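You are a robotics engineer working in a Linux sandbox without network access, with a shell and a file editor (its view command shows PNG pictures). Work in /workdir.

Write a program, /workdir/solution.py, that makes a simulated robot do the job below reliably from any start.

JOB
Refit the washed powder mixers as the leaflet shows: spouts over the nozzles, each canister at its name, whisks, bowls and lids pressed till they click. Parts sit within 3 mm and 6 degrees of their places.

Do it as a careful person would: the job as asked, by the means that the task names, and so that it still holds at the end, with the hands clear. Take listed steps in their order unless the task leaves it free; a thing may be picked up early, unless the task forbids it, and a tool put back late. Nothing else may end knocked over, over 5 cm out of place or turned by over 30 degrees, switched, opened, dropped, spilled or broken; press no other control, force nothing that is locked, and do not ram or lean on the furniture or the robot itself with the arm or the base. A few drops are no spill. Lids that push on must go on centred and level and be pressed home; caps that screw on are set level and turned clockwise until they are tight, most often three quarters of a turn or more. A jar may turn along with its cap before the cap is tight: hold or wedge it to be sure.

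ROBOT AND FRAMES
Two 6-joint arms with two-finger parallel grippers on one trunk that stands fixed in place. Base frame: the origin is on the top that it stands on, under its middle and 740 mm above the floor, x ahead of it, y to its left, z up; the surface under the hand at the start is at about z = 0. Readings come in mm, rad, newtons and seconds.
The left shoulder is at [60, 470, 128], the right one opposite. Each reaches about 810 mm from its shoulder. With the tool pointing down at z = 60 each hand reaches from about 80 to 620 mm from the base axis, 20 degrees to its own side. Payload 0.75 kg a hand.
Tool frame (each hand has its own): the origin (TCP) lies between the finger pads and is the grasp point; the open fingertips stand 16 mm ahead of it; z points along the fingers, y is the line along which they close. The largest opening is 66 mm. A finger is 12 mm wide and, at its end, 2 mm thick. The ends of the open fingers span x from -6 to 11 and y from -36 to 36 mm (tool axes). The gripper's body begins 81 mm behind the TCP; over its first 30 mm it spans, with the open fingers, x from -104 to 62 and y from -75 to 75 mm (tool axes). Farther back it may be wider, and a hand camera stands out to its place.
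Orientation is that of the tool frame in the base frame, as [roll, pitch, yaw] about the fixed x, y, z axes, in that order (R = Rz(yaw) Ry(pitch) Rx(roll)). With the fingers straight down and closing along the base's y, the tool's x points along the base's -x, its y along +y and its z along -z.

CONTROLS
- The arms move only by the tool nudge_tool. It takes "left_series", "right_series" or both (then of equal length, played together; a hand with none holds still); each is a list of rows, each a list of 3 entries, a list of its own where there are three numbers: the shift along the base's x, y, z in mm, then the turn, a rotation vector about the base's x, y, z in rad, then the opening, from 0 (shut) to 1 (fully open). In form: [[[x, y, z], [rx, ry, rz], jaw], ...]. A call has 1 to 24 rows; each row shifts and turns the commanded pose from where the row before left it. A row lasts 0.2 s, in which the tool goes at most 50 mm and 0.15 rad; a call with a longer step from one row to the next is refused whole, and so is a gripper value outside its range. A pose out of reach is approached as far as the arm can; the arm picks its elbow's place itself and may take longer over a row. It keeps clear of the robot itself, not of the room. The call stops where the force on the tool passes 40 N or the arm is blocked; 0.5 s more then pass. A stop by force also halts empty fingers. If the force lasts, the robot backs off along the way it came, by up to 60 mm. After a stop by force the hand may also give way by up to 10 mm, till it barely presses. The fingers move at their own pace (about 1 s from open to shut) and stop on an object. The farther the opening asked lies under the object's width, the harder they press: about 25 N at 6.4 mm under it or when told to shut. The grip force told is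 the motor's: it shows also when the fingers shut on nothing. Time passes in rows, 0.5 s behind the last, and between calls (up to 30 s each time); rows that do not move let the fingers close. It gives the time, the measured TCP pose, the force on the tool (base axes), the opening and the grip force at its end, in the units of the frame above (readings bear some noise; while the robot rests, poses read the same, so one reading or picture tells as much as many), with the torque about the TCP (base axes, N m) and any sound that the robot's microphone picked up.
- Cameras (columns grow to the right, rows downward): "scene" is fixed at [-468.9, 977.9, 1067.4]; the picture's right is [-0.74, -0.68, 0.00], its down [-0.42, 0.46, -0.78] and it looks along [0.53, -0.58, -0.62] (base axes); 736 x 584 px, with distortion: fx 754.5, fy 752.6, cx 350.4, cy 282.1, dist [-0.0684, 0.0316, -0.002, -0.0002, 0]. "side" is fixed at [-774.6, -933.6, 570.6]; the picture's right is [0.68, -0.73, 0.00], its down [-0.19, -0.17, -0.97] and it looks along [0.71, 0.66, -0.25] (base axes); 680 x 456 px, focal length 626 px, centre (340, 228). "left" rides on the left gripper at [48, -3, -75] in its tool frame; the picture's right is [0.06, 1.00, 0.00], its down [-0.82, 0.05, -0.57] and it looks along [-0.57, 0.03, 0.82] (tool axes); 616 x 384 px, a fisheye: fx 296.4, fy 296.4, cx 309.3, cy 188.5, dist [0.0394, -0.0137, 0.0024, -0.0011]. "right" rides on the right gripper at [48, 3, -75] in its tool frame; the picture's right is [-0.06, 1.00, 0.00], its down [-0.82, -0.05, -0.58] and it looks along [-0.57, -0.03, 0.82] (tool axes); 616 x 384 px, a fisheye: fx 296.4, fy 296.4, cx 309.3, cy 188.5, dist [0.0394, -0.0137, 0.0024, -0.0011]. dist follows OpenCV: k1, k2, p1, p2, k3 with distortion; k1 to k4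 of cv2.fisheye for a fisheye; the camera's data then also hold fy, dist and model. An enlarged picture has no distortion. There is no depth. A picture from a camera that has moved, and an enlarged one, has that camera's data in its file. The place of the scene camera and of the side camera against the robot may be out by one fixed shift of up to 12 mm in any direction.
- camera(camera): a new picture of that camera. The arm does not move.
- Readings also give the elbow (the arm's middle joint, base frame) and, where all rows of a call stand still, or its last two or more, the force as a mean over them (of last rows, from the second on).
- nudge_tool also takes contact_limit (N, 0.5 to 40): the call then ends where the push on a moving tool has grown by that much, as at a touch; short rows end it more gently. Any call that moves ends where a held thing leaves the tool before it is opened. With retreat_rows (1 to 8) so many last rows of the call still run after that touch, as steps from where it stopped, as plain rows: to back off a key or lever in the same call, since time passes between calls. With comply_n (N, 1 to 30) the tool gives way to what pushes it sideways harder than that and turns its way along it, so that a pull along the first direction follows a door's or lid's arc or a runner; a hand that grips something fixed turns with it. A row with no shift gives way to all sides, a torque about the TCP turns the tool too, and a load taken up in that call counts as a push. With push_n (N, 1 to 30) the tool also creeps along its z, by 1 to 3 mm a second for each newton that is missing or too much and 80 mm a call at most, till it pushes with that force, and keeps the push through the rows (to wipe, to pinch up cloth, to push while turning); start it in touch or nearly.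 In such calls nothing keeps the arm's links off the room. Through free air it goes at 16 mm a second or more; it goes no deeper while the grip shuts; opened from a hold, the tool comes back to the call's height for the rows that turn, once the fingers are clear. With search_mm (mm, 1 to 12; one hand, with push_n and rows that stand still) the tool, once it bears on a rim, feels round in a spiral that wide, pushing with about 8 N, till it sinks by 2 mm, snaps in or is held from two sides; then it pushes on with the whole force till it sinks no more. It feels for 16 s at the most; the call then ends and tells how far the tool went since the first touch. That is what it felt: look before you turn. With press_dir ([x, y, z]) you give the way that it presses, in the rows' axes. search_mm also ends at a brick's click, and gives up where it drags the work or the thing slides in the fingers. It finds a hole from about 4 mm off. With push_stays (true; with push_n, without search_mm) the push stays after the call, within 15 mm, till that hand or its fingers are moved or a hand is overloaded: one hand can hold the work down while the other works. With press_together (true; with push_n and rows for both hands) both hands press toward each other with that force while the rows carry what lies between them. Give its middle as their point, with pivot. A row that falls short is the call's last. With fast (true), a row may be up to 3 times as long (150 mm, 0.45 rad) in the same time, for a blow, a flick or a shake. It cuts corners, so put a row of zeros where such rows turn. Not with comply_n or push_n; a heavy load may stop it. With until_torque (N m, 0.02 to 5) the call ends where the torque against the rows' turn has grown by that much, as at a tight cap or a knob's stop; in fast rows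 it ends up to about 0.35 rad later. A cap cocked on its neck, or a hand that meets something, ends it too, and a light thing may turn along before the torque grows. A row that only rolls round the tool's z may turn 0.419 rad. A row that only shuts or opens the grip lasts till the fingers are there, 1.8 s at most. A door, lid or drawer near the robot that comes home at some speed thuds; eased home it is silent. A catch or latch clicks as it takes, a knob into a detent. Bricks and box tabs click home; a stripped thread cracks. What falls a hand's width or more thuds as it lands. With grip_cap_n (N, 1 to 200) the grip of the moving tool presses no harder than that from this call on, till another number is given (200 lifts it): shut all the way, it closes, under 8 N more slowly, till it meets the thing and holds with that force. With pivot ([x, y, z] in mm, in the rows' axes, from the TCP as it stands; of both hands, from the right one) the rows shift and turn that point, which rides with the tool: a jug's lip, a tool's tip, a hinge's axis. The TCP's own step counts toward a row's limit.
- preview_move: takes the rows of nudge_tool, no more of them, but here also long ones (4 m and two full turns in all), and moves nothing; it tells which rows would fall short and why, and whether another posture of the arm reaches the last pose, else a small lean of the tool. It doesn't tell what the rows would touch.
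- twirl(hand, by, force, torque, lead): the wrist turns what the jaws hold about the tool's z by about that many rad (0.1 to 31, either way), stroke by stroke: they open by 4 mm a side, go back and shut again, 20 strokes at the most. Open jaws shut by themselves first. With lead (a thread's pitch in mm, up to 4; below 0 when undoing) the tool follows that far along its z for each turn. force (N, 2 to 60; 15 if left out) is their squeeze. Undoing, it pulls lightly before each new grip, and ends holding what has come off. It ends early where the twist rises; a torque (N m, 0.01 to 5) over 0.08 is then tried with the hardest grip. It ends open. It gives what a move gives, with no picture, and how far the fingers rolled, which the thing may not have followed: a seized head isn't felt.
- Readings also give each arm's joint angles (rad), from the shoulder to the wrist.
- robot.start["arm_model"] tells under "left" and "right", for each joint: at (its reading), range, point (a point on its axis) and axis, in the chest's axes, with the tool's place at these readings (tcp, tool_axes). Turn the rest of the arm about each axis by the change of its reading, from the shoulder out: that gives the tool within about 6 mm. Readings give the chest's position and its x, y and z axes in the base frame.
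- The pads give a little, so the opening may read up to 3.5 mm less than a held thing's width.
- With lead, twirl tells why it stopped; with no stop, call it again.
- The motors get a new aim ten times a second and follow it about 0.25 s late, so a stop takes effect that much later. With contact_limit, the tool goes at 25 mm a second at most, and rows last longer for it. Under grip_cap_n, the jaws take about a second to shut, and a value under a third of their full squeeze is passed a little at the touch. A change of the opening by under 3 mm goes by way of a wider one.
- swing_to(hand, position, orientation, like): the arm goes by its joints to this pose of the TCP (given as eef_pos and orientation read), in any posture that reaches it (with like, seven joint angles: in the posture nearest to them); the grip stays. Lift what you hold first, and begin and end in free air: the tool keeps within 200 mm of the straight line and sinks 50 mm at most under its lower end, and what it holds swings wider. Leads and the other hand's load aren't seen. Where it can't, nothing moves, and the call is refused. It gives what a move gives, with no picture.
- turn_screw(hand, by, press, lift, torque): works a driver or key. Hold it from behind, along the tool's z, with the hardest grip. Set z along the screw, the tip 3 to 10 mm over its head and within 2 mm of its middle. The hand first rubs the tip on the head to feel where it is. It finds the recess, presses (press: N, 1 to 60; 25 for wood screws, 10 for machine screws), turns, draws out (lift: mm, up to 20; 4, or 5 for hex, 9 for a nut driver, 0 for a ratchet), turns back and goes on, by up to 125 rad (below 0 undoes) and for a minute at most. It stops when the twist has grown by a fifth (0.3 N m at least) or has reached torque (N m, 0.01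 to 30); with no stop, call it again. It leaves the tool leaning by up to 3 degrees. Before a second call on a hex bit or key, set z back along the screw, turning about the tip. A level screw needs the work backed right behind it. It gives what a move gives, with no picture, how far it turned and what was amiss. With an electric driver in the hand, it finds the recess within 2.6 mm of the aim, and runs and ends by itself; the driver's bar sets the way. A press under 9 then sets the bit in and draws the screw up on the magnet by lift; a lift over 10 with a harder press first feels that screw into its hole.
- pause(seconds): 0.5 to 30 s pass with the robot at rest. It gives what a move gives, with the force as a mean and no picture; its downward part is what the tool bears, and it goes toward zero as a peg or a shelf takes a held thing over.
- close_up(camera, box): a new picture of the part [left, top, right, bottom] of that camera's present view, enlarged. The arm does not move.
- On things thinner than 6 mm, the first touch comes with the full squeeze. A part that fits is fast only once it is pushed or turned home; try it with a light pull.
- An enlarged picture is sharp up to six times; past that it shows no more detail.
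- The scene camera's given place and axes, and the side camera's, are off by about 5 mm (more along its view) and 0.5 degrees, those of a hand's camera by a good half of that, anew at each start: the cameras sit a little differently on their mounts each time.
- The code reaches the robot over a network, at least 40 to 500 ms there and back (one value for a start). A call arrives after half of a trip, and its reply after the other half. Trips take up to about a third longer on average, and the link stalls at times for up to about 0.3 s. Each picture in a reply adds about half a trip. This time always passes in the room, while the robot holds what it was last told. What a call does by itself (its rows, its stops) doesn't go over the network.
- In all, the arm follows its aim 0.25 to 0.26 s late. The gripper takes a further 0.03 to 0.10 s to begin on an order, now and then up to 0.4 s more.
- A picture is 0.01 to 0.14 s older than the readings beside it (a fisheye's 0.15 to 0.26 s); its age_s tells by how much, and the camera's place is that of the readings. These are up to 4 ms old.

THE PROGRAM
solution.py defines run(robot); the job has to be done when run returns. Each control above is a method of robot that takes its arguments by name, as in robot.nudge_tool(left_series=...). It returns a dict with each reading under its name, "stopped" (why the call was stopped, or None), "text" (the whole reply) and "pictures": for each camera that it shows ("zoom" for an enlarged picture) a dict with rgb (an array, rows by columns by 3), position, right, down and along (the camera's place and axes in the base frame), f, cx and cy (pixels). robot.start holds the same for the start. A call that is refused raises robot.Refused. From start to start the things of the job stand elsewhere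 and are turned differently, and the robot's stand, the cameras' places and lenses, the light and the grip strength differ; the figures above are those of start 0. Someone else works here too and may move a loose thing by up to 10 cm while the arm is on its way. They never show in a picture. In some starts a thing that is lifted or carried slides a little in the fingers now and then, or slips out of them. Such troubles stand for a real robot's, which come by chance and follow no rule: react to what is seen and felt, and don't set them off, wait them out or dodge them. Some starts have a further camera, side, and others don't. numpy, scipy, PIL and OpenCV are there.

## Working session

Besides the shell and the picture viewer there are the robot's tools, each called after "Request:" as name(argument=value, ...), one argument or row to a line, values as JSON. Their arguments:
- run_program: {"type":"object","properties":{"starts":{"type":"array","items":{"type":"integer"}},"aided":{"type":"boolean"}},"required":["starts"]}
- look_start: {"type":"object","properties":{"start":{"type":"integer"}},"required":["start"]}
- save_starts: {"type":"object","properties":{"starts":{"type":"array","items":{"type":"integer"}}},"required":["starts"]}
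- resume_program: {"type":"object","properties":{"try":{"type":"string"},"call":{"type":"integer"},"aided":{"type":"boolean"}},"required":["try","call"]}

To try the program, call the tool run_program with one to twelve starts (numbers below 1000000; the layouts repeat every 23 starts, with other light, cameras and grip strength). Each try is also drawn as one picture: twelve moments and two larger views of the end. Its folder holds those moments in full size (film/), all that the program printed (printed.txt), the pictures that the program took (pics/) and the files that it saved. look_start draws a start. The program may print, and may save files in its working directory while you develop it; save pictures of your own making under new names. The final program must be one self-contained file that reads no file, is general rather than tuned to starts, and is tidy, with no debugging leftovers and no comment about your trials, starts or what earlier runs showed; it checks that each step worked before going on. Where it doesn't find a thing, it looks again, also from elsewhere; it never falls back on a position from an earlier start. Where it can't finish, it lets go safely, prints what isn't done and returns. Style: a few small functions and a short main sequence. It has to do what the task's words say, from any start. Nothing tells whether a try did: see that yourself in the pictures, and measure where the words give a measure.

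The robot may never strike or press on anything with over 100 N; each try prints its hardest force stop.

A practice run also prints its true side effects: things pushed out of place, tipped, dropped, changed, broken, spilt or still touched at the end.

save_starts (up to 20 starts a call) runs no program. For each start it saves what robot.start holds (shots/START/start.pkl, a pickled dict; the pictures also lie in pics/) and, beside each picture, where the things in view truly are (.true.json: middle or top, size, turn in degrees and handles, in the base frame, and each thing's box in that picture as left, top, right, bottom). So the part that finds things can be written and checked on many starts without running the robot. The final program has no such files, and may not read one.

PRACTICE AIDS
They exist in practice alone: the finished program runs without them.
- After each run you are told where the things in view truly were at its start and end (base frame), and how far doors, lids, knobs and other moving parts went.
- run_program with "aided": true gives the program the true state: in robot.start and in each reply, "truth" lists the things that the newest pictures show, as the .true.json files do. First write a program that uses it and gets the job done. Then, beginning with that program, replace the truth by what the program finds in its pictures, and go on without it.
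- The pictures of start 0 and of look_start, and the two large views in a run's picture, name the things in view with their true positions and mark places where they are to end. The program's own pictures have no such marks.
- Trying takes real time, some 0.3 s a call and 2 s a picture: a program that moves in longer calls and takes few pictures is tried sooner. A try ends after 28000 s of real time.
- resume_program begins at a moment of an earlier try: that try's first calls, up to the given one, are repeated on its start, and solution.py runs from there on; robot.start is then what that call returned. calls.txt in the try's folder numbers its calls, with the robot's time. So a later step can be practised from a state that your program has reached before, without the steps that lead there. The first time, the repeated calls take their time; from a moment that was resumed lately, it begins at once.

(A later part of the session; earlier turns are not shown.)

```bash
cd /workdir; cat dev/src/n_main.py; cat dev/src/m_work.py
```

```text
# ----------------------------------------------------------------- the job

def rider(bench, part):
    """The loose part that lies on this one, or else the part itself."""
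    for other in bench.standing(part):
        points = apply(other.T, other.kind.specks)
        above = points[:, 2].mean() > apply(part.T, part.kind.specks)[:, 2].mean()
        inside = clearances(np.insert(points, 3, 0, axis=1), set_at(part.T, part.kind.solids)) < -1
        if other.kind is NOZZLE and other.lane is None and above and inside.any():
            other.bound = LANES[0] if other.T[1, 3] > bench.gauge.machine[1, 3] else LANES[1]
            return other
    return part


def next_pick(bench, kind, lanes):
    """The easiest pick that brings a part of that kind nearer to one of the lanes."""
    while len(bench.loose(kind)) < len(lanes):
        look_for(bench, kind)
    picks = []
    for part, part.bound in zip(sorted(bench.loose(kind), key=lambda part: -part.T[1, 3]), lanes):
        top = rider(bench, part)
        picks.append(plan_pick(bench, top, bench.seat(kind, part.bound) if top is part else None))
    pick = min(picks, key=lambda pick: pick.cost + 3 * (not pick.direct))
    if np.isinf(pick.cost):
        raise Trouble(f"no hand can get at the {pick.part.kind.name}")
    return pick


def give_up_load(bench, arm):
    """A part has left the fingers: it may have fallen into its seat, or else it is lost."""
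    part, T = arm.load, arm.tool() @ arm.load.in_hand
    seat = bench.seat(part.kind, part.bound)
    if norm((T - seat)[:2, 3]) < 15 and (T - seat)[2, 3] < 70:
        let_go(arm, seat)
        check_seat(bench, arm, part)
    else:
        part.T, part.in_hand, arm.load = T, None, None
        bench.lose(part)
        arm.grip(opening(part.width), grip_cap_n=200)


def free_hands(bench):
    """After trouble: set down what is still held, and take the open hands up and away from the work."""
    for arm in bench.arms:
        if arm.load:
            arm.grip(0)
        if holds(arm):
            withdraw(arm, 25, 0)
            put_down(bench, arm)
        elif arm.load:
            give_up_load(bench, arm)
        if arm_clearance(arm, arm.true_joints()[None], hand_balls(0), bench.solids())[0] < 15 or arm.tool()[2, 3] < 110:
            withdraw(arm, *RETREAT)
        arm.fix = np.eye(4)


def refit(bench, kind, lanes):
    """Seat a part of that kind in each of the lanes.  After trouble, try anew and shun the postures in which it came."""
    troubled = False
    for arm in bench.arms:
        arm.shunned = []
    for _ in range(12):
        save(bench)  #DEV
        try:
            if troubled:
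                free_hands(bench)
            troubled, empty = False, [lane for lane in lanes if not bench.is_seated(kind, lane)]
            if not empty:
                return
            pick = next_pick(bench, kind, empty)
            take(bench, pick)
            (put_on if pick.direct else put_down)(bench, pick.arm)
        except Trouble as trouble:
            print(f"Trying again: {trouble}")
            troubled = True
            for arm in bench.arms:
                arm.shunned.append(arm.true_joints())
    raise Trouble(f"the {kind.name} could not be fitted")


def steps(matcha):
    """The leaflet's steps, given the lane that is named MATCHA."""
    return ([(kind, LANES) for kind in (SEAL, WHISK, NOZZLE, BOWL, TRAP)]
            + [(MATCHA, [matcha]), (COCOA, [-matcha]), (LID, LANES)])


def park(bench):
    """Let go of anything still held and take both hands home."""
    for _ in range(3):
        try:
            free_hands(bench)
            return bench.clear_for(None)
        except Trouble as trouble:
            print(f"While parking: {trouble}")


def report(bench):
    for kind, lanes in steps(LANES[0]):
        missing = len(lanes) - sum(thing.kind is kind and thing.lane is not None for thing in bench.things)
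        if missing:
            print(f"Not done: {missing} {kind.name} still to be fitted")


def run(robot):
    bench = Bench(robot)
    try:
        matcha = take_stock(bench, survey(bench))
        for kind, lanes in steps(matcha):
            refit(bench, kind, lanes)
    except Trouble as trouble:
        print(f"Giving up: {trouble}")
    park(bench)
    report(bench)
# ------------------------------------------------------- picking and placing

def headed(view, kind, T, screens=NOTHING):
    """T, and whether the picture allows it.  A bowl's round body tells nothing of its heading,
    so that is taken from the spout alone, where enough of it is in sight."""
    if kind is not BOWL:
        return T, True
    screens, B = screens + CUP.edgeless().placed(T), both(T[:3, :3])
    fits = [measure(view, SPOUT, T @ flat(0, 0, 0, yaw * DEG), B @ spread(0.2, (0.3, 0.3, 3)) @ B.T, screens, stages=(6, 4, 3))
            for yaw in sorted(either(0, 24, 4), key=abs)]
    spout = max(fits, key=lambda fit: fit.support * (fit.count > 18))
    log('  spout own %d sup %.2f %d turn %.1f' % (fits[0].count, spout.support, spout.count, yaw_of(inv(T) @ spout.T) / DEG))  #DEV
    if fits[0].count > 18 and spout.support > 0.6:
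        return T @ flat(0, 0, 0, yaw_of(inv(T) @ spout.T)), True
    return T, fits[0].count < 24


def see(bench, arm, part, mm):
    """Measure a standing part that is known to so many mm; if it is not there, it is lost."""
    view = arm.look(around(part.T, part.kind, 2 * mm + 6))
    doubt, screens = spread((mm, mm, 2.5), (0.7, 0.7, 4) if upright(part.T) else 4), bench.screens(part.T, part)
    fit = max((measure(view, part.kind.shape, part.T, doubt, screens, reach=pixels_for(view, part.T, reach), stages=(12, 6, 4))
               for reach in (mm, 2.5 * mm)), key=lambda fit: fit.support)
    log('  see', part.kind.name, arm.robot.n, 'sup %.2f' % fit.support, fit.count, f1(offset(fit.T, part.T) * K6))  #DEV
    T, likely = headed(view, part.kind, fit.T, screens)
    if fit.support < 0.45 or not likely:
        bench.lose(part)
        raise Trouble(f"the {part.kind.name} is not where it was")
    part.T = T


def holds(arm):
    return arm.load is not None and 0.3 * arm.load.width < arm.read("finger_gap") < arm.load.width + 5


def held_shape(arm):
    """The shape of the held part; a seal that is gripped across is pressed flat."""
    part = arm.load
    scale = min(1, (arm.read("finger_gap") + 0.5) / part.width) if part.kind is SEAL and part.width > 30 else 1
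    return part.kind.shape.placed(inv(part.in_hand) @ np.diag([1, scale, 1, 1]) @ part.in_hand)


def sight_load(arm, view):
    """Measure how the part sits in the fingers, in which it may have slid or swung."""
    part, tool = arm.load, arm.tool()
    if not holds(arm):
        raise Trouble(f"the {part.kind.name} is not in the fingers")
    doubt = both(tool[:3, :3]) @ spread((3, 1, 3), (2, 6, 3)) @ both(tool[:3, :3]).T
    fits = []
    for swing, mm in ((0, 1.5), (0, 8), (10, 8), (-10, 8), (22, 8), (-22, 8)):
        T = tool @ pose(rot(swing * DEG * Y)) @ part.in_hand
        A = lever(T[:3, 3] - tool[:3, 3])
        fits.append(measure(view, held_shape(arm), T, A @ doubt @ A.T, reach=pixels_for(view, tool, mm), stages=(12, 6, 4)))
        best = max(fits, key=lambda fit: fit.support - 0.01 * norm(fit.T[:3, 3] - (tool @ part.in_hand)[:3, 3]))
        if len(fits) > 1 and best.support > 0.62:
            break
    log('  held', arm.robot.n, 'sup %.2f' % best.support, best.count, f1(offset(best.T, tool @ part.in_hand) * K6), len(fits), 'gap', arm.read('finger_gap'))  #DEV
    if best.support > 0.45:
        part.in_hand = inv(tool) @ headed(view, part.kind, best.T)[0]


def sight_machine_closely(bench, arm, view, part):
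    """Put the hand's pose right by the machine, past a part."""
    machine, T = bench.gauge.machine, part.T if part.in_hand is None else arm.tool() @ part.in_hand
    screens = part.kind.shape.edgeless().placed(T)
    for thing in bench.standing(part):
        screens += thing.kind.shape.edgeless().placed(thing.T) if thing.lane else NOTHING
    fit = measure(view, bench.landmark(part), machine, camera_doubt(view, machine, 2, 0.4), screens,
                  reach=pixels_for(view, T, 3), stages=(9, 5, 3, 3))
    before = arm.tool()  #DEV
    if fit.support > 0.42:
        arm.fix = machine @ inv(fit.T) @ arm.fix
        view.camera = arm.tool() @ arm.mount
    log('  mach sup %.2f' % fit.support, fit.count, f1(offset(arm.tool(), before) * K6))  #DEV


def take(bench, pick):
    """Pick a part up."""
    arm, part, kind = pick.arm, pick.part, pick.part.kind
    log('TAKE', kind.name, arm.side, 'call', arm.robot.n, 'cost %.1f' % pick.cost, 'lean %.0f' % (np.arccos(-pick.held[2, 2]) / DEG), 'width', pick.width, 'direct', pick.direct)  #DEV
    bench.clear_for(arm)
    arm.jaw, arm.fix = opening(pick.width) / FULL_GAP, np.eye(4)
    travel(arm, backed(part.T @ pick.open, *approach(pick.steep, 60)), bench.solids())
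    see(bench, arm, part, 6)
    arm.settle(backed(part.T @ pick.open, *approach(pick.steep, 20)), within=2.5, level=5)
    see(bench, arm, part, 1.5)
    arm.settle(part.T @ pick.open, within=1.5, level=2)
    part.in_hand, part.width, arm.load = inv(arm.tool()) @ part.T @ pick.open @ inv(pick.held), pick.width, part
    part.in_hand[1, 3] -= (part.in_hand @ pick.held)[1, 3]
    arm.grip(0, grip_cap_n=kind.squeeze)
    log('  gap', arm.read('finger_gap'), arm.read('grip_force'), f1(offset(part.T @ pick.open, arm.tool()) * K6))  #DEV
    if not holds(arm) or arm.slide(backed(arm.tool(), *lift(pick.steep, part.T))):
        raise Trouble(f"the {kind.name} did not come up")
    sight_load(arm, arm.look(around(arm.tool() @ part.in_hand, kind, 12)))


def sight(bench, arm, seat):
    """Measure the held part and the hand against the machine; tell how far the part is from the seat."""
    part = arm.load
    view = arm.look(np.vstack([around(arm.tool() @ part.in_hand, part.kind, 8), around(seat, part.kind, 45)]))
    sight_load(arm, view)
    sight_machine_closely(bench, arm, view, part)
    return offset(arm.tool() @ part.in_hand, seat)


def tell(arm, seat, tag):  #DEV
    log('  ', tag, f1(offset(arm.tool() @ arm.load.in_hand, seat) * K6), 'F', f1(arm.read('contact_force')), 'gap', arm.read('finger_gap'))  #DEV


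def push(arm, force, rows=6, **options):
    """Bear down with that force, and tell whether something clicked."""
    arm.play([STILL] * rows, push_n=force, press_dir=[0, 0, -1], **options)
    return clicked(arm)


def clicked(arm):
    return "snap" in (arm.reading.get("heard") or "")


def best_turn(bench, arm, T):
    """Of the poses that look the same as T, the one that the hand reaches best with its load."""
    part = arm.load
    ways = turned_ways(T, part.kind.turns)
    costs = tool_costs(arm, ways @ inv(part.in_hand), part.width, place_way(part.kind.hover), bench.solids())
    log('  turn cost %.1f' % costs.min())  #DEV
    if np.isinf(costs.min()):
        raise Trouble(f"the {part.kind.name} cannot be set there as it is held")
    return ways[costs.argmin()]


def lower_to(arm, T, height, **options):
    arm.settle(backed(T @ inv(arm.load.in_hand), height, 0), arm.load.in_hand[:3, 3], **options)


def press_home(bench, arm, seat):
    """Lower the held part from just over its seat and press it in, feeling for the way if need be."""
    part, kind = arm.load, arm.load.kind
    way = seat[:3, 3] - (arm.tool() @ part.in_hand)[:3, 3]
    arm.slide(shifted(arm.tool(), np.maximum(way, -13)), 0.7)
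    tell(arm, seat, 'down')  #DEV
    click = clicked(arm) or push(arm, 5, 6 + int(kind.depth / 5))
    tell(arm, seat, 'push')  #DEV
    if not click and sight(bench, arm, seat)[2] > (kind.depth - 3 if kind.clicks else 2.6):
        click = push(arm, 8, search_mm=4)
        tell(arm, seat, 'search')  #DEV
    if not kind.clicks:
        return sight(bench, arm, seat)[2] < kind.depth - 4
    for force in (13, 20, 28):
        click = click or push(arm, force)
        tell(arm, seat, 'push%d' % force)  #DEV
    return click


def withdraw(arm, up, back):
    """Draw the hand up and back; after pressing, the first go may fall short."""
    goal = backed(arm.tool(), up, back)
    for _ in range(3):
        if arm.slide(goal) or norm(offset(goal, arm.tool())[:3]) < 8:
            break


def let_go(arm, T):
    """Open and draw back, leaving the part at T."""
    part = arm.load
    arm.grip(opening(part.width), grip_cap_n=200)
    tell(arm, T, 'open')  #DEV
    part.T, part.in_hand, arm.load = T, None, None
    withdraw(arm, *RETREAT)


def ease_off(arm):
    push(arm, 1, 4, comply_n=1)


def pat_down(bench, arm, seal, T):
    """Press with the fingertips on the highest point of a seal that sits cocked on its boss, at T."""
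    rim, tip, solids = apply(turned_ways(T, 24), [(17.7, 0, 9)])[:, 0], (3.9, 0, 15.9), bench.solids(seal)
    tools = hand_pose(rim[rim[:, 2].argmax()], *grid(ROUND, (0, 10, 20, 30)) * DEG) @ inv(flat(*tip))
    costs = tool_costs(arm, tools, 0, [(20, 0), RETREAT], solids) + norm(tools[:, :3, 0] - arm.tool()[:3, 0], axis=1)
    arm.jaw = 0
    travel(arm, backed(tools[costs.argmin()], 20, 0), solids)
    arm.settle(backed(tools[costs.argmin()], 5, 0), tip)
    push(arm, 8, 10)
    log('  PAT', f1(apply(arm.tool(), tip) - T[:3, 3]))  #DEV
    withdraw(arm, *RETREAT)
    arm.grip(FULL_GAP)


def inspect(bench, arm, part):
    """Measure a part that should be in its seat at part.T, or else is cocked there: its pose, and how well that is borne out."""
    kind, view, screens = part.kind, arm.look(around(part.T, part.kind, 35)), bench.screens(part.T, part)
    sight_machine_closely(bench, arm, view, part)

    def fit_from(T, mm):
        return measure(view, kind.shape, T, spread(mm, 2 * mm), screens, reach=pixels_for(view, T, 2 * mm), stages=(12, 6, 4))

    best, tilt = fit_from(part.T, 1), min(0.26, kind.depth / kind.size.min())
    others = [fit_from(part.T, 5)]
    if best.support < 0.64:
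        others += [fit_from(moved(part.T, np.r_[Z * kind.depth / 2, turn(2, a * DEG) @ X * tilt]), 3.5) for a in range(0, 360, 45)]
    fit = max([best] + others, key=lambda fit: fit.support + 0.1 * (fit is best))
    log('  CHECK', kind.name, arm.robot.n, *['sup %.2f ' % f.support + f1(offset(f.T, part.T) * K6) for f in {best, fit}])  #DEV
    return headed(view, kind, fit.T, screens)[0], fit.support


def is_home(kind, miss):
    return norm(miss[:2]) < 3.5 and miss[2] < 3 and norm(miss[3:5]) < 6 * DEG and (kind.turns > 2 or abs(miss[5]) < 6 * DEG)


def check_seat(bench, arm, part):
    """Look whether a part that was let go sits in its seat, from other sides too if in doubt; if not, it is loose again."""
    kind, seat = part.kind, part.T
    for side in (0.4, -0.4, None):
        T, support = inspect(bench, arm, part)
        if support > 0.58 and is_home(kind, offset(T, seat)):
            part.lane = part.bound
            return
        if side and kind is SEAL and support > 0.55 and norm(offset(T, seat)[:2]) < 5:
            pat_down(bench, arm, part, T)
        elif side:
            travel(arm, viewpoint(arm, seat[:3, 3], (0.5, side, -1), 210, bench.solids()), bench.solids())
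    part.T = T
    if support < 0.5:
        bench.lose(part)
    raise Trouble(f"the {kind.name} is not right in its seat")


def put_on(bench, arm):
    """Seat the held part.  A seal is only started on its boss, and drops the rest of the way."""
    part, kind = arm.load, arm.load.kind
    seat = best_turn(bench, arm, bench.seat(kind, part.bound))
    travel(arm, backed(seat @ inv(part.in_hand), kind.hover + 3, 0), bench.solids())
    for _ in range(2):
        sight(bench, arm, seat)
        lower_to(arm, seat, kind.depth + 9, within=1.5)
        sight(bench, arm, seat)
        lower_to(arm, seat, kind.depth + 3.5, within=0.8, heading=min(0.025, 0.9 / kind.size.max()))
        tell(arm, seat, 'over')  #DEV
        if kind is SEAL:
            lower_to(arm, seat, kind.depth - 3, within=0.8, level=2.5, tries=3)
            tell(arm, seat, 'down')  #DEV
        elif press_home(bench, arm, seat):
            ease_off(arm)
        else:
            withdraw(arm, kind.depth + 12 - (arm.tool() @ part.in_hand - seat)[2, 3], 0)
            continue
        let_go(arm, seat)
        return check_seat(bench, arm, part)
    raise Trouble(f"the {kind.name} does not go home")


def put_down(bench, arm):
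    """Set the held part down on the table, at a place from which it can be taken to a seat.
    A part that is let go aslant falls as it may, and has to be looked for."""
    part = arm.load
    arm.fix = np.eye(4)
    T = best_turn(bench, arm, stopover(bench, arm, bench.seat(part.kind, part.bound)))
    travel(arm, backed(T @ inv(part.in_hand), 30, 0), bench.solids())
    sight_load(arm, arm.look(around(T, part.kind, 30)))
    lower_to(arm, T, 3, within=3)
    push(arm, 3)
    tell(arm, T, 'set down')  #DEV
    ease_off(arm)
    let_go(arm, shifted(T, (arm.tool() @ part.in_hand - T)[:3, 3] * [1, 1, 0]))
    if not upright(T):
        bench.lose(part)
```

```bash
cd /workdir; cat dev/src/i_kinds.py dev/src/j_plan.py dev/src/k_bench.py
```

```text
# ------------------------------------------------------------ kinds of parts

ROUND, FINELY = np.arange(0, 360, 15), np.arange(0, 360, 7.5)


def either(first, last, step=10):
    """Angles from first to last, and their negatives."""
    return np.unique(np.outer(range(first, last + 1, step), (1, -1)))


def grip(height, floor, width, headings=ROUND, leans=either(0, 60), x=0, side=0, tips=0, twists=0, bite=14, dislike=0):
    """The ways to take a part at one height, where it has that width, with the fingertips no lower than the floor
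    and at most a bite past that spot.  The fingers may come askew by a tip or a twist, which the part follows as they
    shut.  Leans of over 60 degrees are for a part that has fallen over."""
    return grid(height, floor, width, headings, leans, x, side, tips, twists, bite, dislike)


class Grasps:
    """Tool poses, in a part's axes, that grip it; they are reached along the fingers, or steeply from above."""

    def __init__(self, grips, turns, steeps):
        rows = np.hstack(grips)
        height, floor, self.width, heading, lean, x, side, tip, twist, bite, dislike = np.tile(rows, len(steeps))
        self.steep = np.repeat(steeps, rows.shape[1])
        slant = np.where(np.abs(lean) > 60, np.abs(lean) / 10 - 3, (lean / 35) ** 2 + (np.maximum(0, lean - 15) / 25) ** 2)
        self.dislike = dislike + slant + (twist / 20) ** 2
        self.family = np.unique(np.c_[x, lean, heading % (360 // turns)], axis=0, return_inverse=True)[1].ravel()
        lean, tip = lean * DEG, tip * DEG
        depth = height - floor - 5 * np.abs(np.sin(lean)) - self.width / 2 * np.abs(np.sin(tip))
        bite = np.minimum(depth / np.maximum(np.cos(lean), 0.01), bite)
        spot = flat(x, 0, height, heading * DEG) @ flat(0, side)
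        hand = pose(turn(1, np.pi - lean)) @ flat(-3.5, 0, bite - 15.9)
        self.held, self.open = spot @ hand, spot @ pose(turn(2, twist * DEG) @ turn(0, tip)) @ hand


class Kind:
    """What is known of a thing: its colour, looks and bulk, how many turns leave it the same, and how it may be
    found at the start if not upright on the table."""

    def __init__(self, name, colour, shape, solids, turns, rests=()):
        self.name, self.colour, self.shape, self.solids, self.turns = name, colour, shape, solids, turns
        self.rests, self.size = [np.eye(4), *rests], np.ptp(shape.edges[:, :2], axis=0)
        self.known_by(shape, shape, turns)

    def known_by(self, coloured, body, body_turns, spout=None):
        """The faces that show its colour, and its body, which so many turns leave the same but for the spout."""
        self.specks, self.body, self.body_turns, self.spout = coloured.specks(60), body, body_turns, spout
        return self

    def seated(self, x, z, depth, over=0.0, clicks=False):
        """Its seat in a lane, how deep it goes into that, and from what height it has to come down."""
        self.seat, self.depth, self.hover, self.clicks = (x, z), depth, max(over, depth) + 16, clicks
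        return self

    def gripped(self, *grips, squeeze=25.0):
        """The grips that can seat it."""
        self.grasps, self.squeeze = Grasps(grips, self.turns, (0,)), squeeze
        return self

    def rescued(self, *grips, pitches):
        """The grips that only serve to get it out of a tight spot or to stand it up, and how far from upright
        it may then be let go (degrees, the best first)."""
        self.rough, self.pitches = Grasps(grips, self.turns, (0, 1)), pitches
        return self


def lying(degrees, middle, height):
    """A part tipped over by so many degrees, with the point that far up its axis at that height."""
    return pose(rot(Y * degrees * DEG), Z * height) @ flat(0, 0, -middle)


def tipped(shape, degrees, heading=0.0):
    """A shape on the table's origin, tipped over so that its side at that heading comes up."""
    R = turn(1, -degrees * DEG) @ turn(2, -heading)
    points = shape.edges[:, :3] @ R.T
    return pose(R, -points.min(0) - np.ptp(points, axis=0) * [0.5, 0.5, 0])


def canister(name, colour):
    return (Kind(name, colour, CANISTER_SHAPE, [cuboid(-55.1, 55.1, -27.9, 27.9, 0, 100), cuboid(-106, -55, -9.2, 9.2, 5, 32)], 1)
            .known_by(walls(-55.1, 55.1, -27.9, 27.9, 0, 35, 0.1), box(-55.1, 55.1, -27.9, 27.9, 0, 100), 2, CHUTE)
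            .seated(BAY_X, TOWER, 7.9)
            .gripped(grip(86, 70, 55.8, (0, 180), x=-8), grip(86, 70, 55.8, (0, 180), x=(-25, 10), dislike=1.5))
            .rescued(grip(86, 70, 55.8, (0, 180), SLANTS, x=(-8, -25, 10)),
                     grip(92, 82, 2.7, (90, 270), either(35, 60, 5), side=(53.7, -53.7), dislike=3),
                     grip(14, 0, 55.8, (0, 180), either(110, 170), x=(-8, 20)), pitches=(0, 12, 90, 180)))


SLANTS = either(0, 55, 5)
SEAL = (Kind("seal", "red", SEAL_SHAPE, [cylinder(20, 0, 9)], 24).seated(0, DECK, 10.3, 21)
        .gripped(grip(6, 1.5, 40), squeeze=6)
        .rescued(grip(6, 1.5, 4.7, FINELY, SLANTS, side=(17.7, -17.7), tips=either(0, 10)), pitches=(0, 30, 60)))
WHISK = (Kind("whisk", "white", WHISK_SHAPE, [cylinder(14, 0, 8), cylinder(6.5, 0, 26)], 24).seated(0, 66.3, 9.5, clicks=True)
         .gripped(grip(19, 10, 13))
         .rescued(grip(20, 11, 13, FINELY, SLANTS, tips=either(0, 20)), grip(18, 0, 13, ROUND, either(60, 110), bite=5),
                  pitches=(0, 20, 40, 110)))
NOZZLE = (Kind("nozzle", "amber", NOZZLE_SHAPE, [cylinder(7.5, 0, 22), cylinder(11.6, 21.6, 34)], 24,
               [lying(79.5, 17, 10.4), flat(0, 0, 8), lying(64, 17, 14)])
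          .seated(HOLE_X, BRACKET - 21.6, 21.6).gripped(grip(29, 23.5, 23.1))
          .rescued(grip(28, 21.5, 23.1, FINELY, either(0, 110), bite=6.5), grip(8, 0, 15, ROUND, either(120, 170), bite=6.5),
                   pitches=(0, 80, 110, 180)))
BOWL = (Kind("bowl", "grey", CUP + SPOUT, [cylinder(24.1, 0, 40), cylinder(29, 36, 62), cuboid(-57, -20, -5, 5, 7, 28)], 1)
        .known_by(lathe([(28, 50), (28, 62), (26, 62), (26, 50)]), CUP, 36, SPOUT).seated(0, DECK, 10.3, 36.4, clicks=True)
        .gripped(grip(55, 46, 58))
        .rescued(grip(55, 47, 3.7, ROUND, SLANTS, side=(27.1, -27.1)), grip(54, 0, 58, ROUND, either(40, 110), bite=9),
                 grip(9, 0, 48.2, np.r_[-45:46:15, 135:226:15], either(120, 170), bite=9), pitches=(0, 15, 84, 110, 180)))
TRAP = (Kind("steam trap", "black", TRAP_SHAPE, [cylinder(29, 0, 20)], 24).seated(0, DECK + 54, 8).gripped(grip(14.5, 9, 58))
        .rescued(grip(13.5, 5, 12.2, FINELY, SLANTS, side=(22.9, -22.9), tips=either(0, 30)),
                 grip(12, 0, 58, ROUND, either(70, 170), bite=5), pitches=(0, 25, 50, 70, 180)))
MATCHA, COCOA = canister("matcha canister", "green"), canister("cocoa canister", "brown")
LID = (Kind("lid", "black", LID_SHAPE, [cuboid(-55.5, 55.5, -28.3, 28.3, 0, 13.1), cuboid(-25, 25, -6.6, 6.6, 0, 27.6)], 2)
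       .seated(BAY_X, TOWER + 93.2, 6.8, clicks=True)
       .gripped(grip(22, 15, 13.2, (0, 180)), grip(22, 15, 50, (90, 270), dislike=1.5))
       .rescued(grip(22, 15, 13.2, (0, 180), SLANTS, (0, -15, 15), tips=either(0, 10), twists=either(0, 30)),
                grip(10, -20, 56.5, (0, 180), either(70, 170), tips=either(0, 30), twists=either(0, 30), bite=4),
                pitches=(0, 25, 50, 65, 180)))
STAND = Kind("nozzle stand", "blue", STAND_SHAPE,
             [cuboid(-50, 50, -25, 25, 0, 8), cylinder(11.5, 0, 22, 26), cylinder(11.5, 0, 22, -26)], 2)
LEAFLET = Kind("leaflet", "white", LEAFLET_SHAPE,
               [cuboid(0, 97, -212, 212, 0, 265)] + set_at(pose(rot(20 * DEG * Y), (-96.5, 0, 0)), [cuboid(-2, 90, -212, 212, 0, 283)]), 1)
LEAFLET.specks = np.array([(-96.5 + z * 0.364, y, z) for y in range(-203, 204, 14) for z in (6, 16)])


class Thing:
    """A part or a bystander.  bound is the lane that it is meant for, lane the one in which it is seated;
    in_hand and width are set while it is held."""

    def __init__(self, kind, T):
        self.kind, self.T = kind, T
        self.bound = self.lane = self.in_hand = self.width = None


# ---------------------------------------------------------- choosing grasps

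RETREAT = (25, 35)


def turned_ways(T, turns):
    return T @ flat(0, 0, 0, np.arange(turns) * 2 * np.pi / turns)


def opening(width):
    return np.minimum(FULL_GAP, width + 18)


def tool_costs(arm, tools, widths, way, solids):
    """How awkward each tool pose is, with its way in and out as (up, back) pairs; inf if it cannot be.
    At the pose itself the fingertips may come as near to things as they have to."""
    q = [joint_angles(backed(tools, *step), arm.shoulder) for step in [(0, 0)] + way]
    room, widths = np.min([joint_room(arm, angles) for angles in q], 0), np.broadcast_to(widths, len(tools))
    clear = np.where(room > 0, 30.0, -1.0)
    for (step, angles), width in itertools.product(enumerate(q), set(widths)):
        rows, balls = np.nonzero((clear > 0) & (widths == width))[0], hand_balls(opening(width))
        if len(rows):
            clear[rows] = np.minimum(clear[rows], arm_clearance(arm, angles[rows], balls[balls[:, 2] < (99 if step else -25)], solids))
    strain = (np.maximum(0, 0.3 - room) / 0.15) ** 2 + 0.1 * q[0][:, 3] ** 2 + 0.03 * q[0][:, 5] ** 2
    strain += (tools[:, 2, 3] < 60) * (tools[:, 2, 1] / 0.26) ** 2
    for bad in arm.shunned:
        strain += 4 * np.exp(-(norm((np.array(q) - bad) * LEVERS, axis=2).min(0) / 80) ** 2)
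    return np.where(clear > 1, strain + (np.maximum(0, 10 - clear) / 2.5) ** 2, np.inf)


def approach(steep, distance):
    return 3 + distance / 30 + 0.6 * steep * distance, (1 - steep) * distance


def lift(steep, T):
    """Straight up out of a socket; from the table, the way that the hand came."""
    return (32, 0) if T[2, 3] > 4 and T[2, 2] > 0.9 else (14 + 20 * steep, 22 * (1 - steep))


def pick_costs(arm, grasps, part, solids):
    tools = part.T @ grasps.open
    way = [(8, 0), approach(grasps.steep, 20), approach(grasps.steep, 60), lift(grasps.steep, part.T)]
    tips = apply(tools, [(-1.2, 0, 15.9), (9, 0, 15.9)])[..., 2].min(1) - np.abs(tools[:, 2, 1]) * opening(grasps.width) / 2
    ground = apply(part.T, part.kind.shape.edges[:, :3])[:, 2].min()
    return np.where(tips > ground - 0.5, grasps.dislike + tool_costs(arm, tools, grasps.width, way, solids), np.inf)


def place_way(hover):
    return [(8, 0), (hover, 0), RETREAT]


@functools.lru_cache()
def blindness(arm):
    """For each grasp of a bowl, a cost for how little of the spout the hand's camera then sees."""
    jaws = fingers(58).placed(inv(arm.mount))
    counts = [len(seen_edges(arm.lens, SPOUT, T, jaws + CUP.placed(T))) for T in inv(BOWL.grasps.held @ arm.mount)]
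    return (np.maximum(0, 30 - np.array(counts)) / 9) ** 2


def place_costs(arm, kind, T, solids):
    """For each grasp, the least cost among those that the part's symmetry makes equal to it."""
    grasps = kind.grasps
    least = np.full(len(grasps.held), np.inf)
    np.minimum.at(least, grasps.family, tool_costs(arm, T @ grasps.held, grasps.width, place_way(kind.hover), solids))
    return least[grasps.family] + (blindness(arm) if kind is BOWL else 0)


class Pick:
    """The cheapest in a table of costs, which has a row for each arm and a column for each grasp.
    If it is direct, the hand can take the part straight to its seat."""

    def __init__(self, bench, part, grasps, costs, direct=False):
        arm, n = np.unravel_index(np.argmin(costs), np.shape(costs))
        self.part, self.arm, self.cost, self.direct = part, bench.arms[arm], np.min(costs), direct
        self.held, self.open, self.width, self.steep = grasps.held[n], grasps.open[n], grasps.width[n], grasps.steep[n]


def plan_pick(bench, part, seat):
    """How to pick a part up: so that it can go to the seat, unless that is much the harder way."""
    kind, solids = part.kind, bench.solids(part)
    picks = np.array([pick_costs(arm, kind.grasps, part, solids) for arm in bench.arms])
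    easiest = Pick(bench, part, kind.grasps, picks)
    if easiest.cost > 5:
        rough = Pick(bench, part, kind.rough, [3 + pick_costs(arm, kind.rough, part, solids) for arm in bench.arms])
        easiest = min(easiest, rough, key=lambda pick: pick.cost)
    if seat is None:
        return easiest
    direct = Pick(bench, part, kind.grasps, picks + [place_costs(arm, kind, seat, solids) for arm in bench.arms], True)
    return direct if direct.cost < easiest.cost + 4 else easiest


def stopover_costs(bench, arm, seat, places):
    """For each place (24 headings at each spot), what it costs to set the load down there and take it on to the seat."""
    part, kind, grasps, solids = arm.load, arm.load.kind, arm.load.kind.grasps, bench.solids()
    rim = kind.shape.edges[::len(kind.shape.edges) // 40, :3]
    room = clearances(np.insert(apply(places, rim), 3, 0, axis=2), solids).min(1)
    alike = kind.turns if upright(places[0]) else 1

    def from_above(tool):
        return min(turned_ways(np.eye(4), kind.turns) @ tool, key=lambda way: (places[0] @ way)[2, 2])

    def costs_at(arm, tool, width):
        costs = np.full(len(places), np.inf)
        costs[room > 15] = tool_costs(arm, places[room > 15] @ from_above(tool), width, place_way(35), solids)
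        return costs.reshape(-1, alike, 24 // alike).min(1, keepdims=True).repeat(alike, 1).ravel()

    onward = np.array([place_costs(other, kind, seat, solids) + grasps.dislike for other in bench.arms])
    handy = [n for n in np.unique(grasps.family, return_index=True)[1] if (places[0] @ from_above(grasps.held[n]))[2, 2] < -0.6]
    best = sorted(itertools.product((0, 1), handy), key=lambda pair: onward[pair])[:6]
    costs = functools.reduce(np.minimum, [onward[a, n] + costs_at(bench.arms[a], grasps.held[n], grasps.width[n]) for a, n in best], 30)
    own = costs_at(arm, inv(part.in_hand), part.width)
    return np.where(own < 8, costs + own + (np.maximum(0, 45 - room) / 15) ** 2, np.inf)


def stopover(bench, arm, seat):
    """A free place on the table where the hand can set its load down, as nearly upright as may be."""
    part, back = arm.load, -inv(arm.load.in_hand)[:3, 2]
    x, y, yaw = grid(range(90, 480, 30), range(-330, 331, 30), np.array(ROUND) * DEG)
    for pitch in part.kind.pitches:
        places = flat(x, y, 0, yaw) @ tipped(part.kind.shape, pitch, np.arctan2(back[1], back[0]))
        costs = stopover_costs(bench, arm, seat, places)
        log('  stopover pitch %d cost %.1f' % (pitch, costs.min()))  #DEV
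        if np.isfinite(costs.min()):
            return places[np.argmin(costs + norm(places[:, :3, 3] - arm.tool()[:3, 3], axis=1) / 600)]
    raise Trouble(f"no free place for the {part.kind.name}")
# --------------------------------------------------------------- the bench

UNSEEN = [cuboid(0, 800, -650, 650, 0, 110), cuboid(170, 560, -200, 200, 0, 150), cuboid(560, 800, -650, 650, 0, 270)]


class Bench:
    """All that the program knows of the table."""

    def __init__(self, robot):
        self.arms = [Arm(robot, side) for side in ("left", "right")]
        self.gauge, self.wall, self.area, self.things, self.lost = None, None, None, [], {}

    def standing(self, without=None):
        return [thing for thing in self.things if thing is not without and thing.in_hand is None]

    def seated_bulk(self, without=None):
        return [thing for thing in self.standing(without) if thing.lane and thing.kind not in (SEAL, WHISK, NOZZLE)]

    def loose(self, kind):
        return [thing for thing in self.things if thing.kind is kind and thing.lane is None]

    def lose(self, part):
        """Forget where a part is, but for where to look first."""
        self.things.remove(part)
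        self.lost[part.kind] = self.ground(part.T[None, :3, 3])[0]

    def is_seated(self, kind, lane):
        return any(thing.kind is kind and thing.lane == lane for thing in self.things)

    def seat(self, kind, lane):
        return self.gauge.machine @ flat(kind.seat[0], lane, kind.seat[1])

    def solids(self, without=None):
        if self.wall is None:
            return ROBOT_SOLIDS + UNSEEN
        return (ROBOT_SOLIDS + [self.wall] + set_at(self.gauge.machine, MACHINE_SOLIDS)
                + [solid for thing in self.standing(without) for solid in set_at(thing.T, thing.kind.solids)])

    def ground(self, places):
        """The places, set down on the table, the machine or the larger parts on it."""
        places = places * [1.0, 1, 0]
        tops = [solid for thing in self.seated_bulk() for solid in set_at(thing.T, thing.kind.solids)]
        for T, half, is_round in set_at(self.gauge.machine, MACHINE_SOLIDS[:2]) + tops:
            over = clearances(np.insert(places * [1, 1, 0] + T[2, 3] * Z, 3, 0, axis=-1), [(T, half, is_round)]) < 0
            places[..., 2] = np.maximum(places[..., 2], over * (T[2, 3] + half[2]))
        return places

    def screens(self, near, without=None):
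        """The machine and the things that may hide something at that place."""
        return sum((thing.kind.shape.edgeless().placed(thing.T) for thing in self.standing(without)
                    if norm(thing.T[:2, 3] - near[:2, 3]) < 170), MACHINE.edgeless().placed(self.gauge.machine))

    def landmark(self, without=None):
        """The shape of the machine with the larger parts that it has on by now."""
        return sum((thing.kind.shape.placed(inv(self.gauge.machine) @ thing.T) for thing in self.seated_bulk(without)), MACHINE)

    def clear_for(self, arm):
        """Send the other arm home."""
        for other in self.arms:
            if other is not arm and norm(other.tool()[:3, 3] - home(other)[:3, 3]) > 40:
                travel(other, home(other), self.solids())


def around(T, kind, margin):
    points = kind.shape.edges[:, :3]
    return apply(T, list(itertools.product(*zip(points.min(0) - margin, points.max(0) + margin))))


def pixels_for(view, T, mm):
    return int(mm * view.focal[0] / norm(T[:3, 3] - view.camera[:3, 3]))
```

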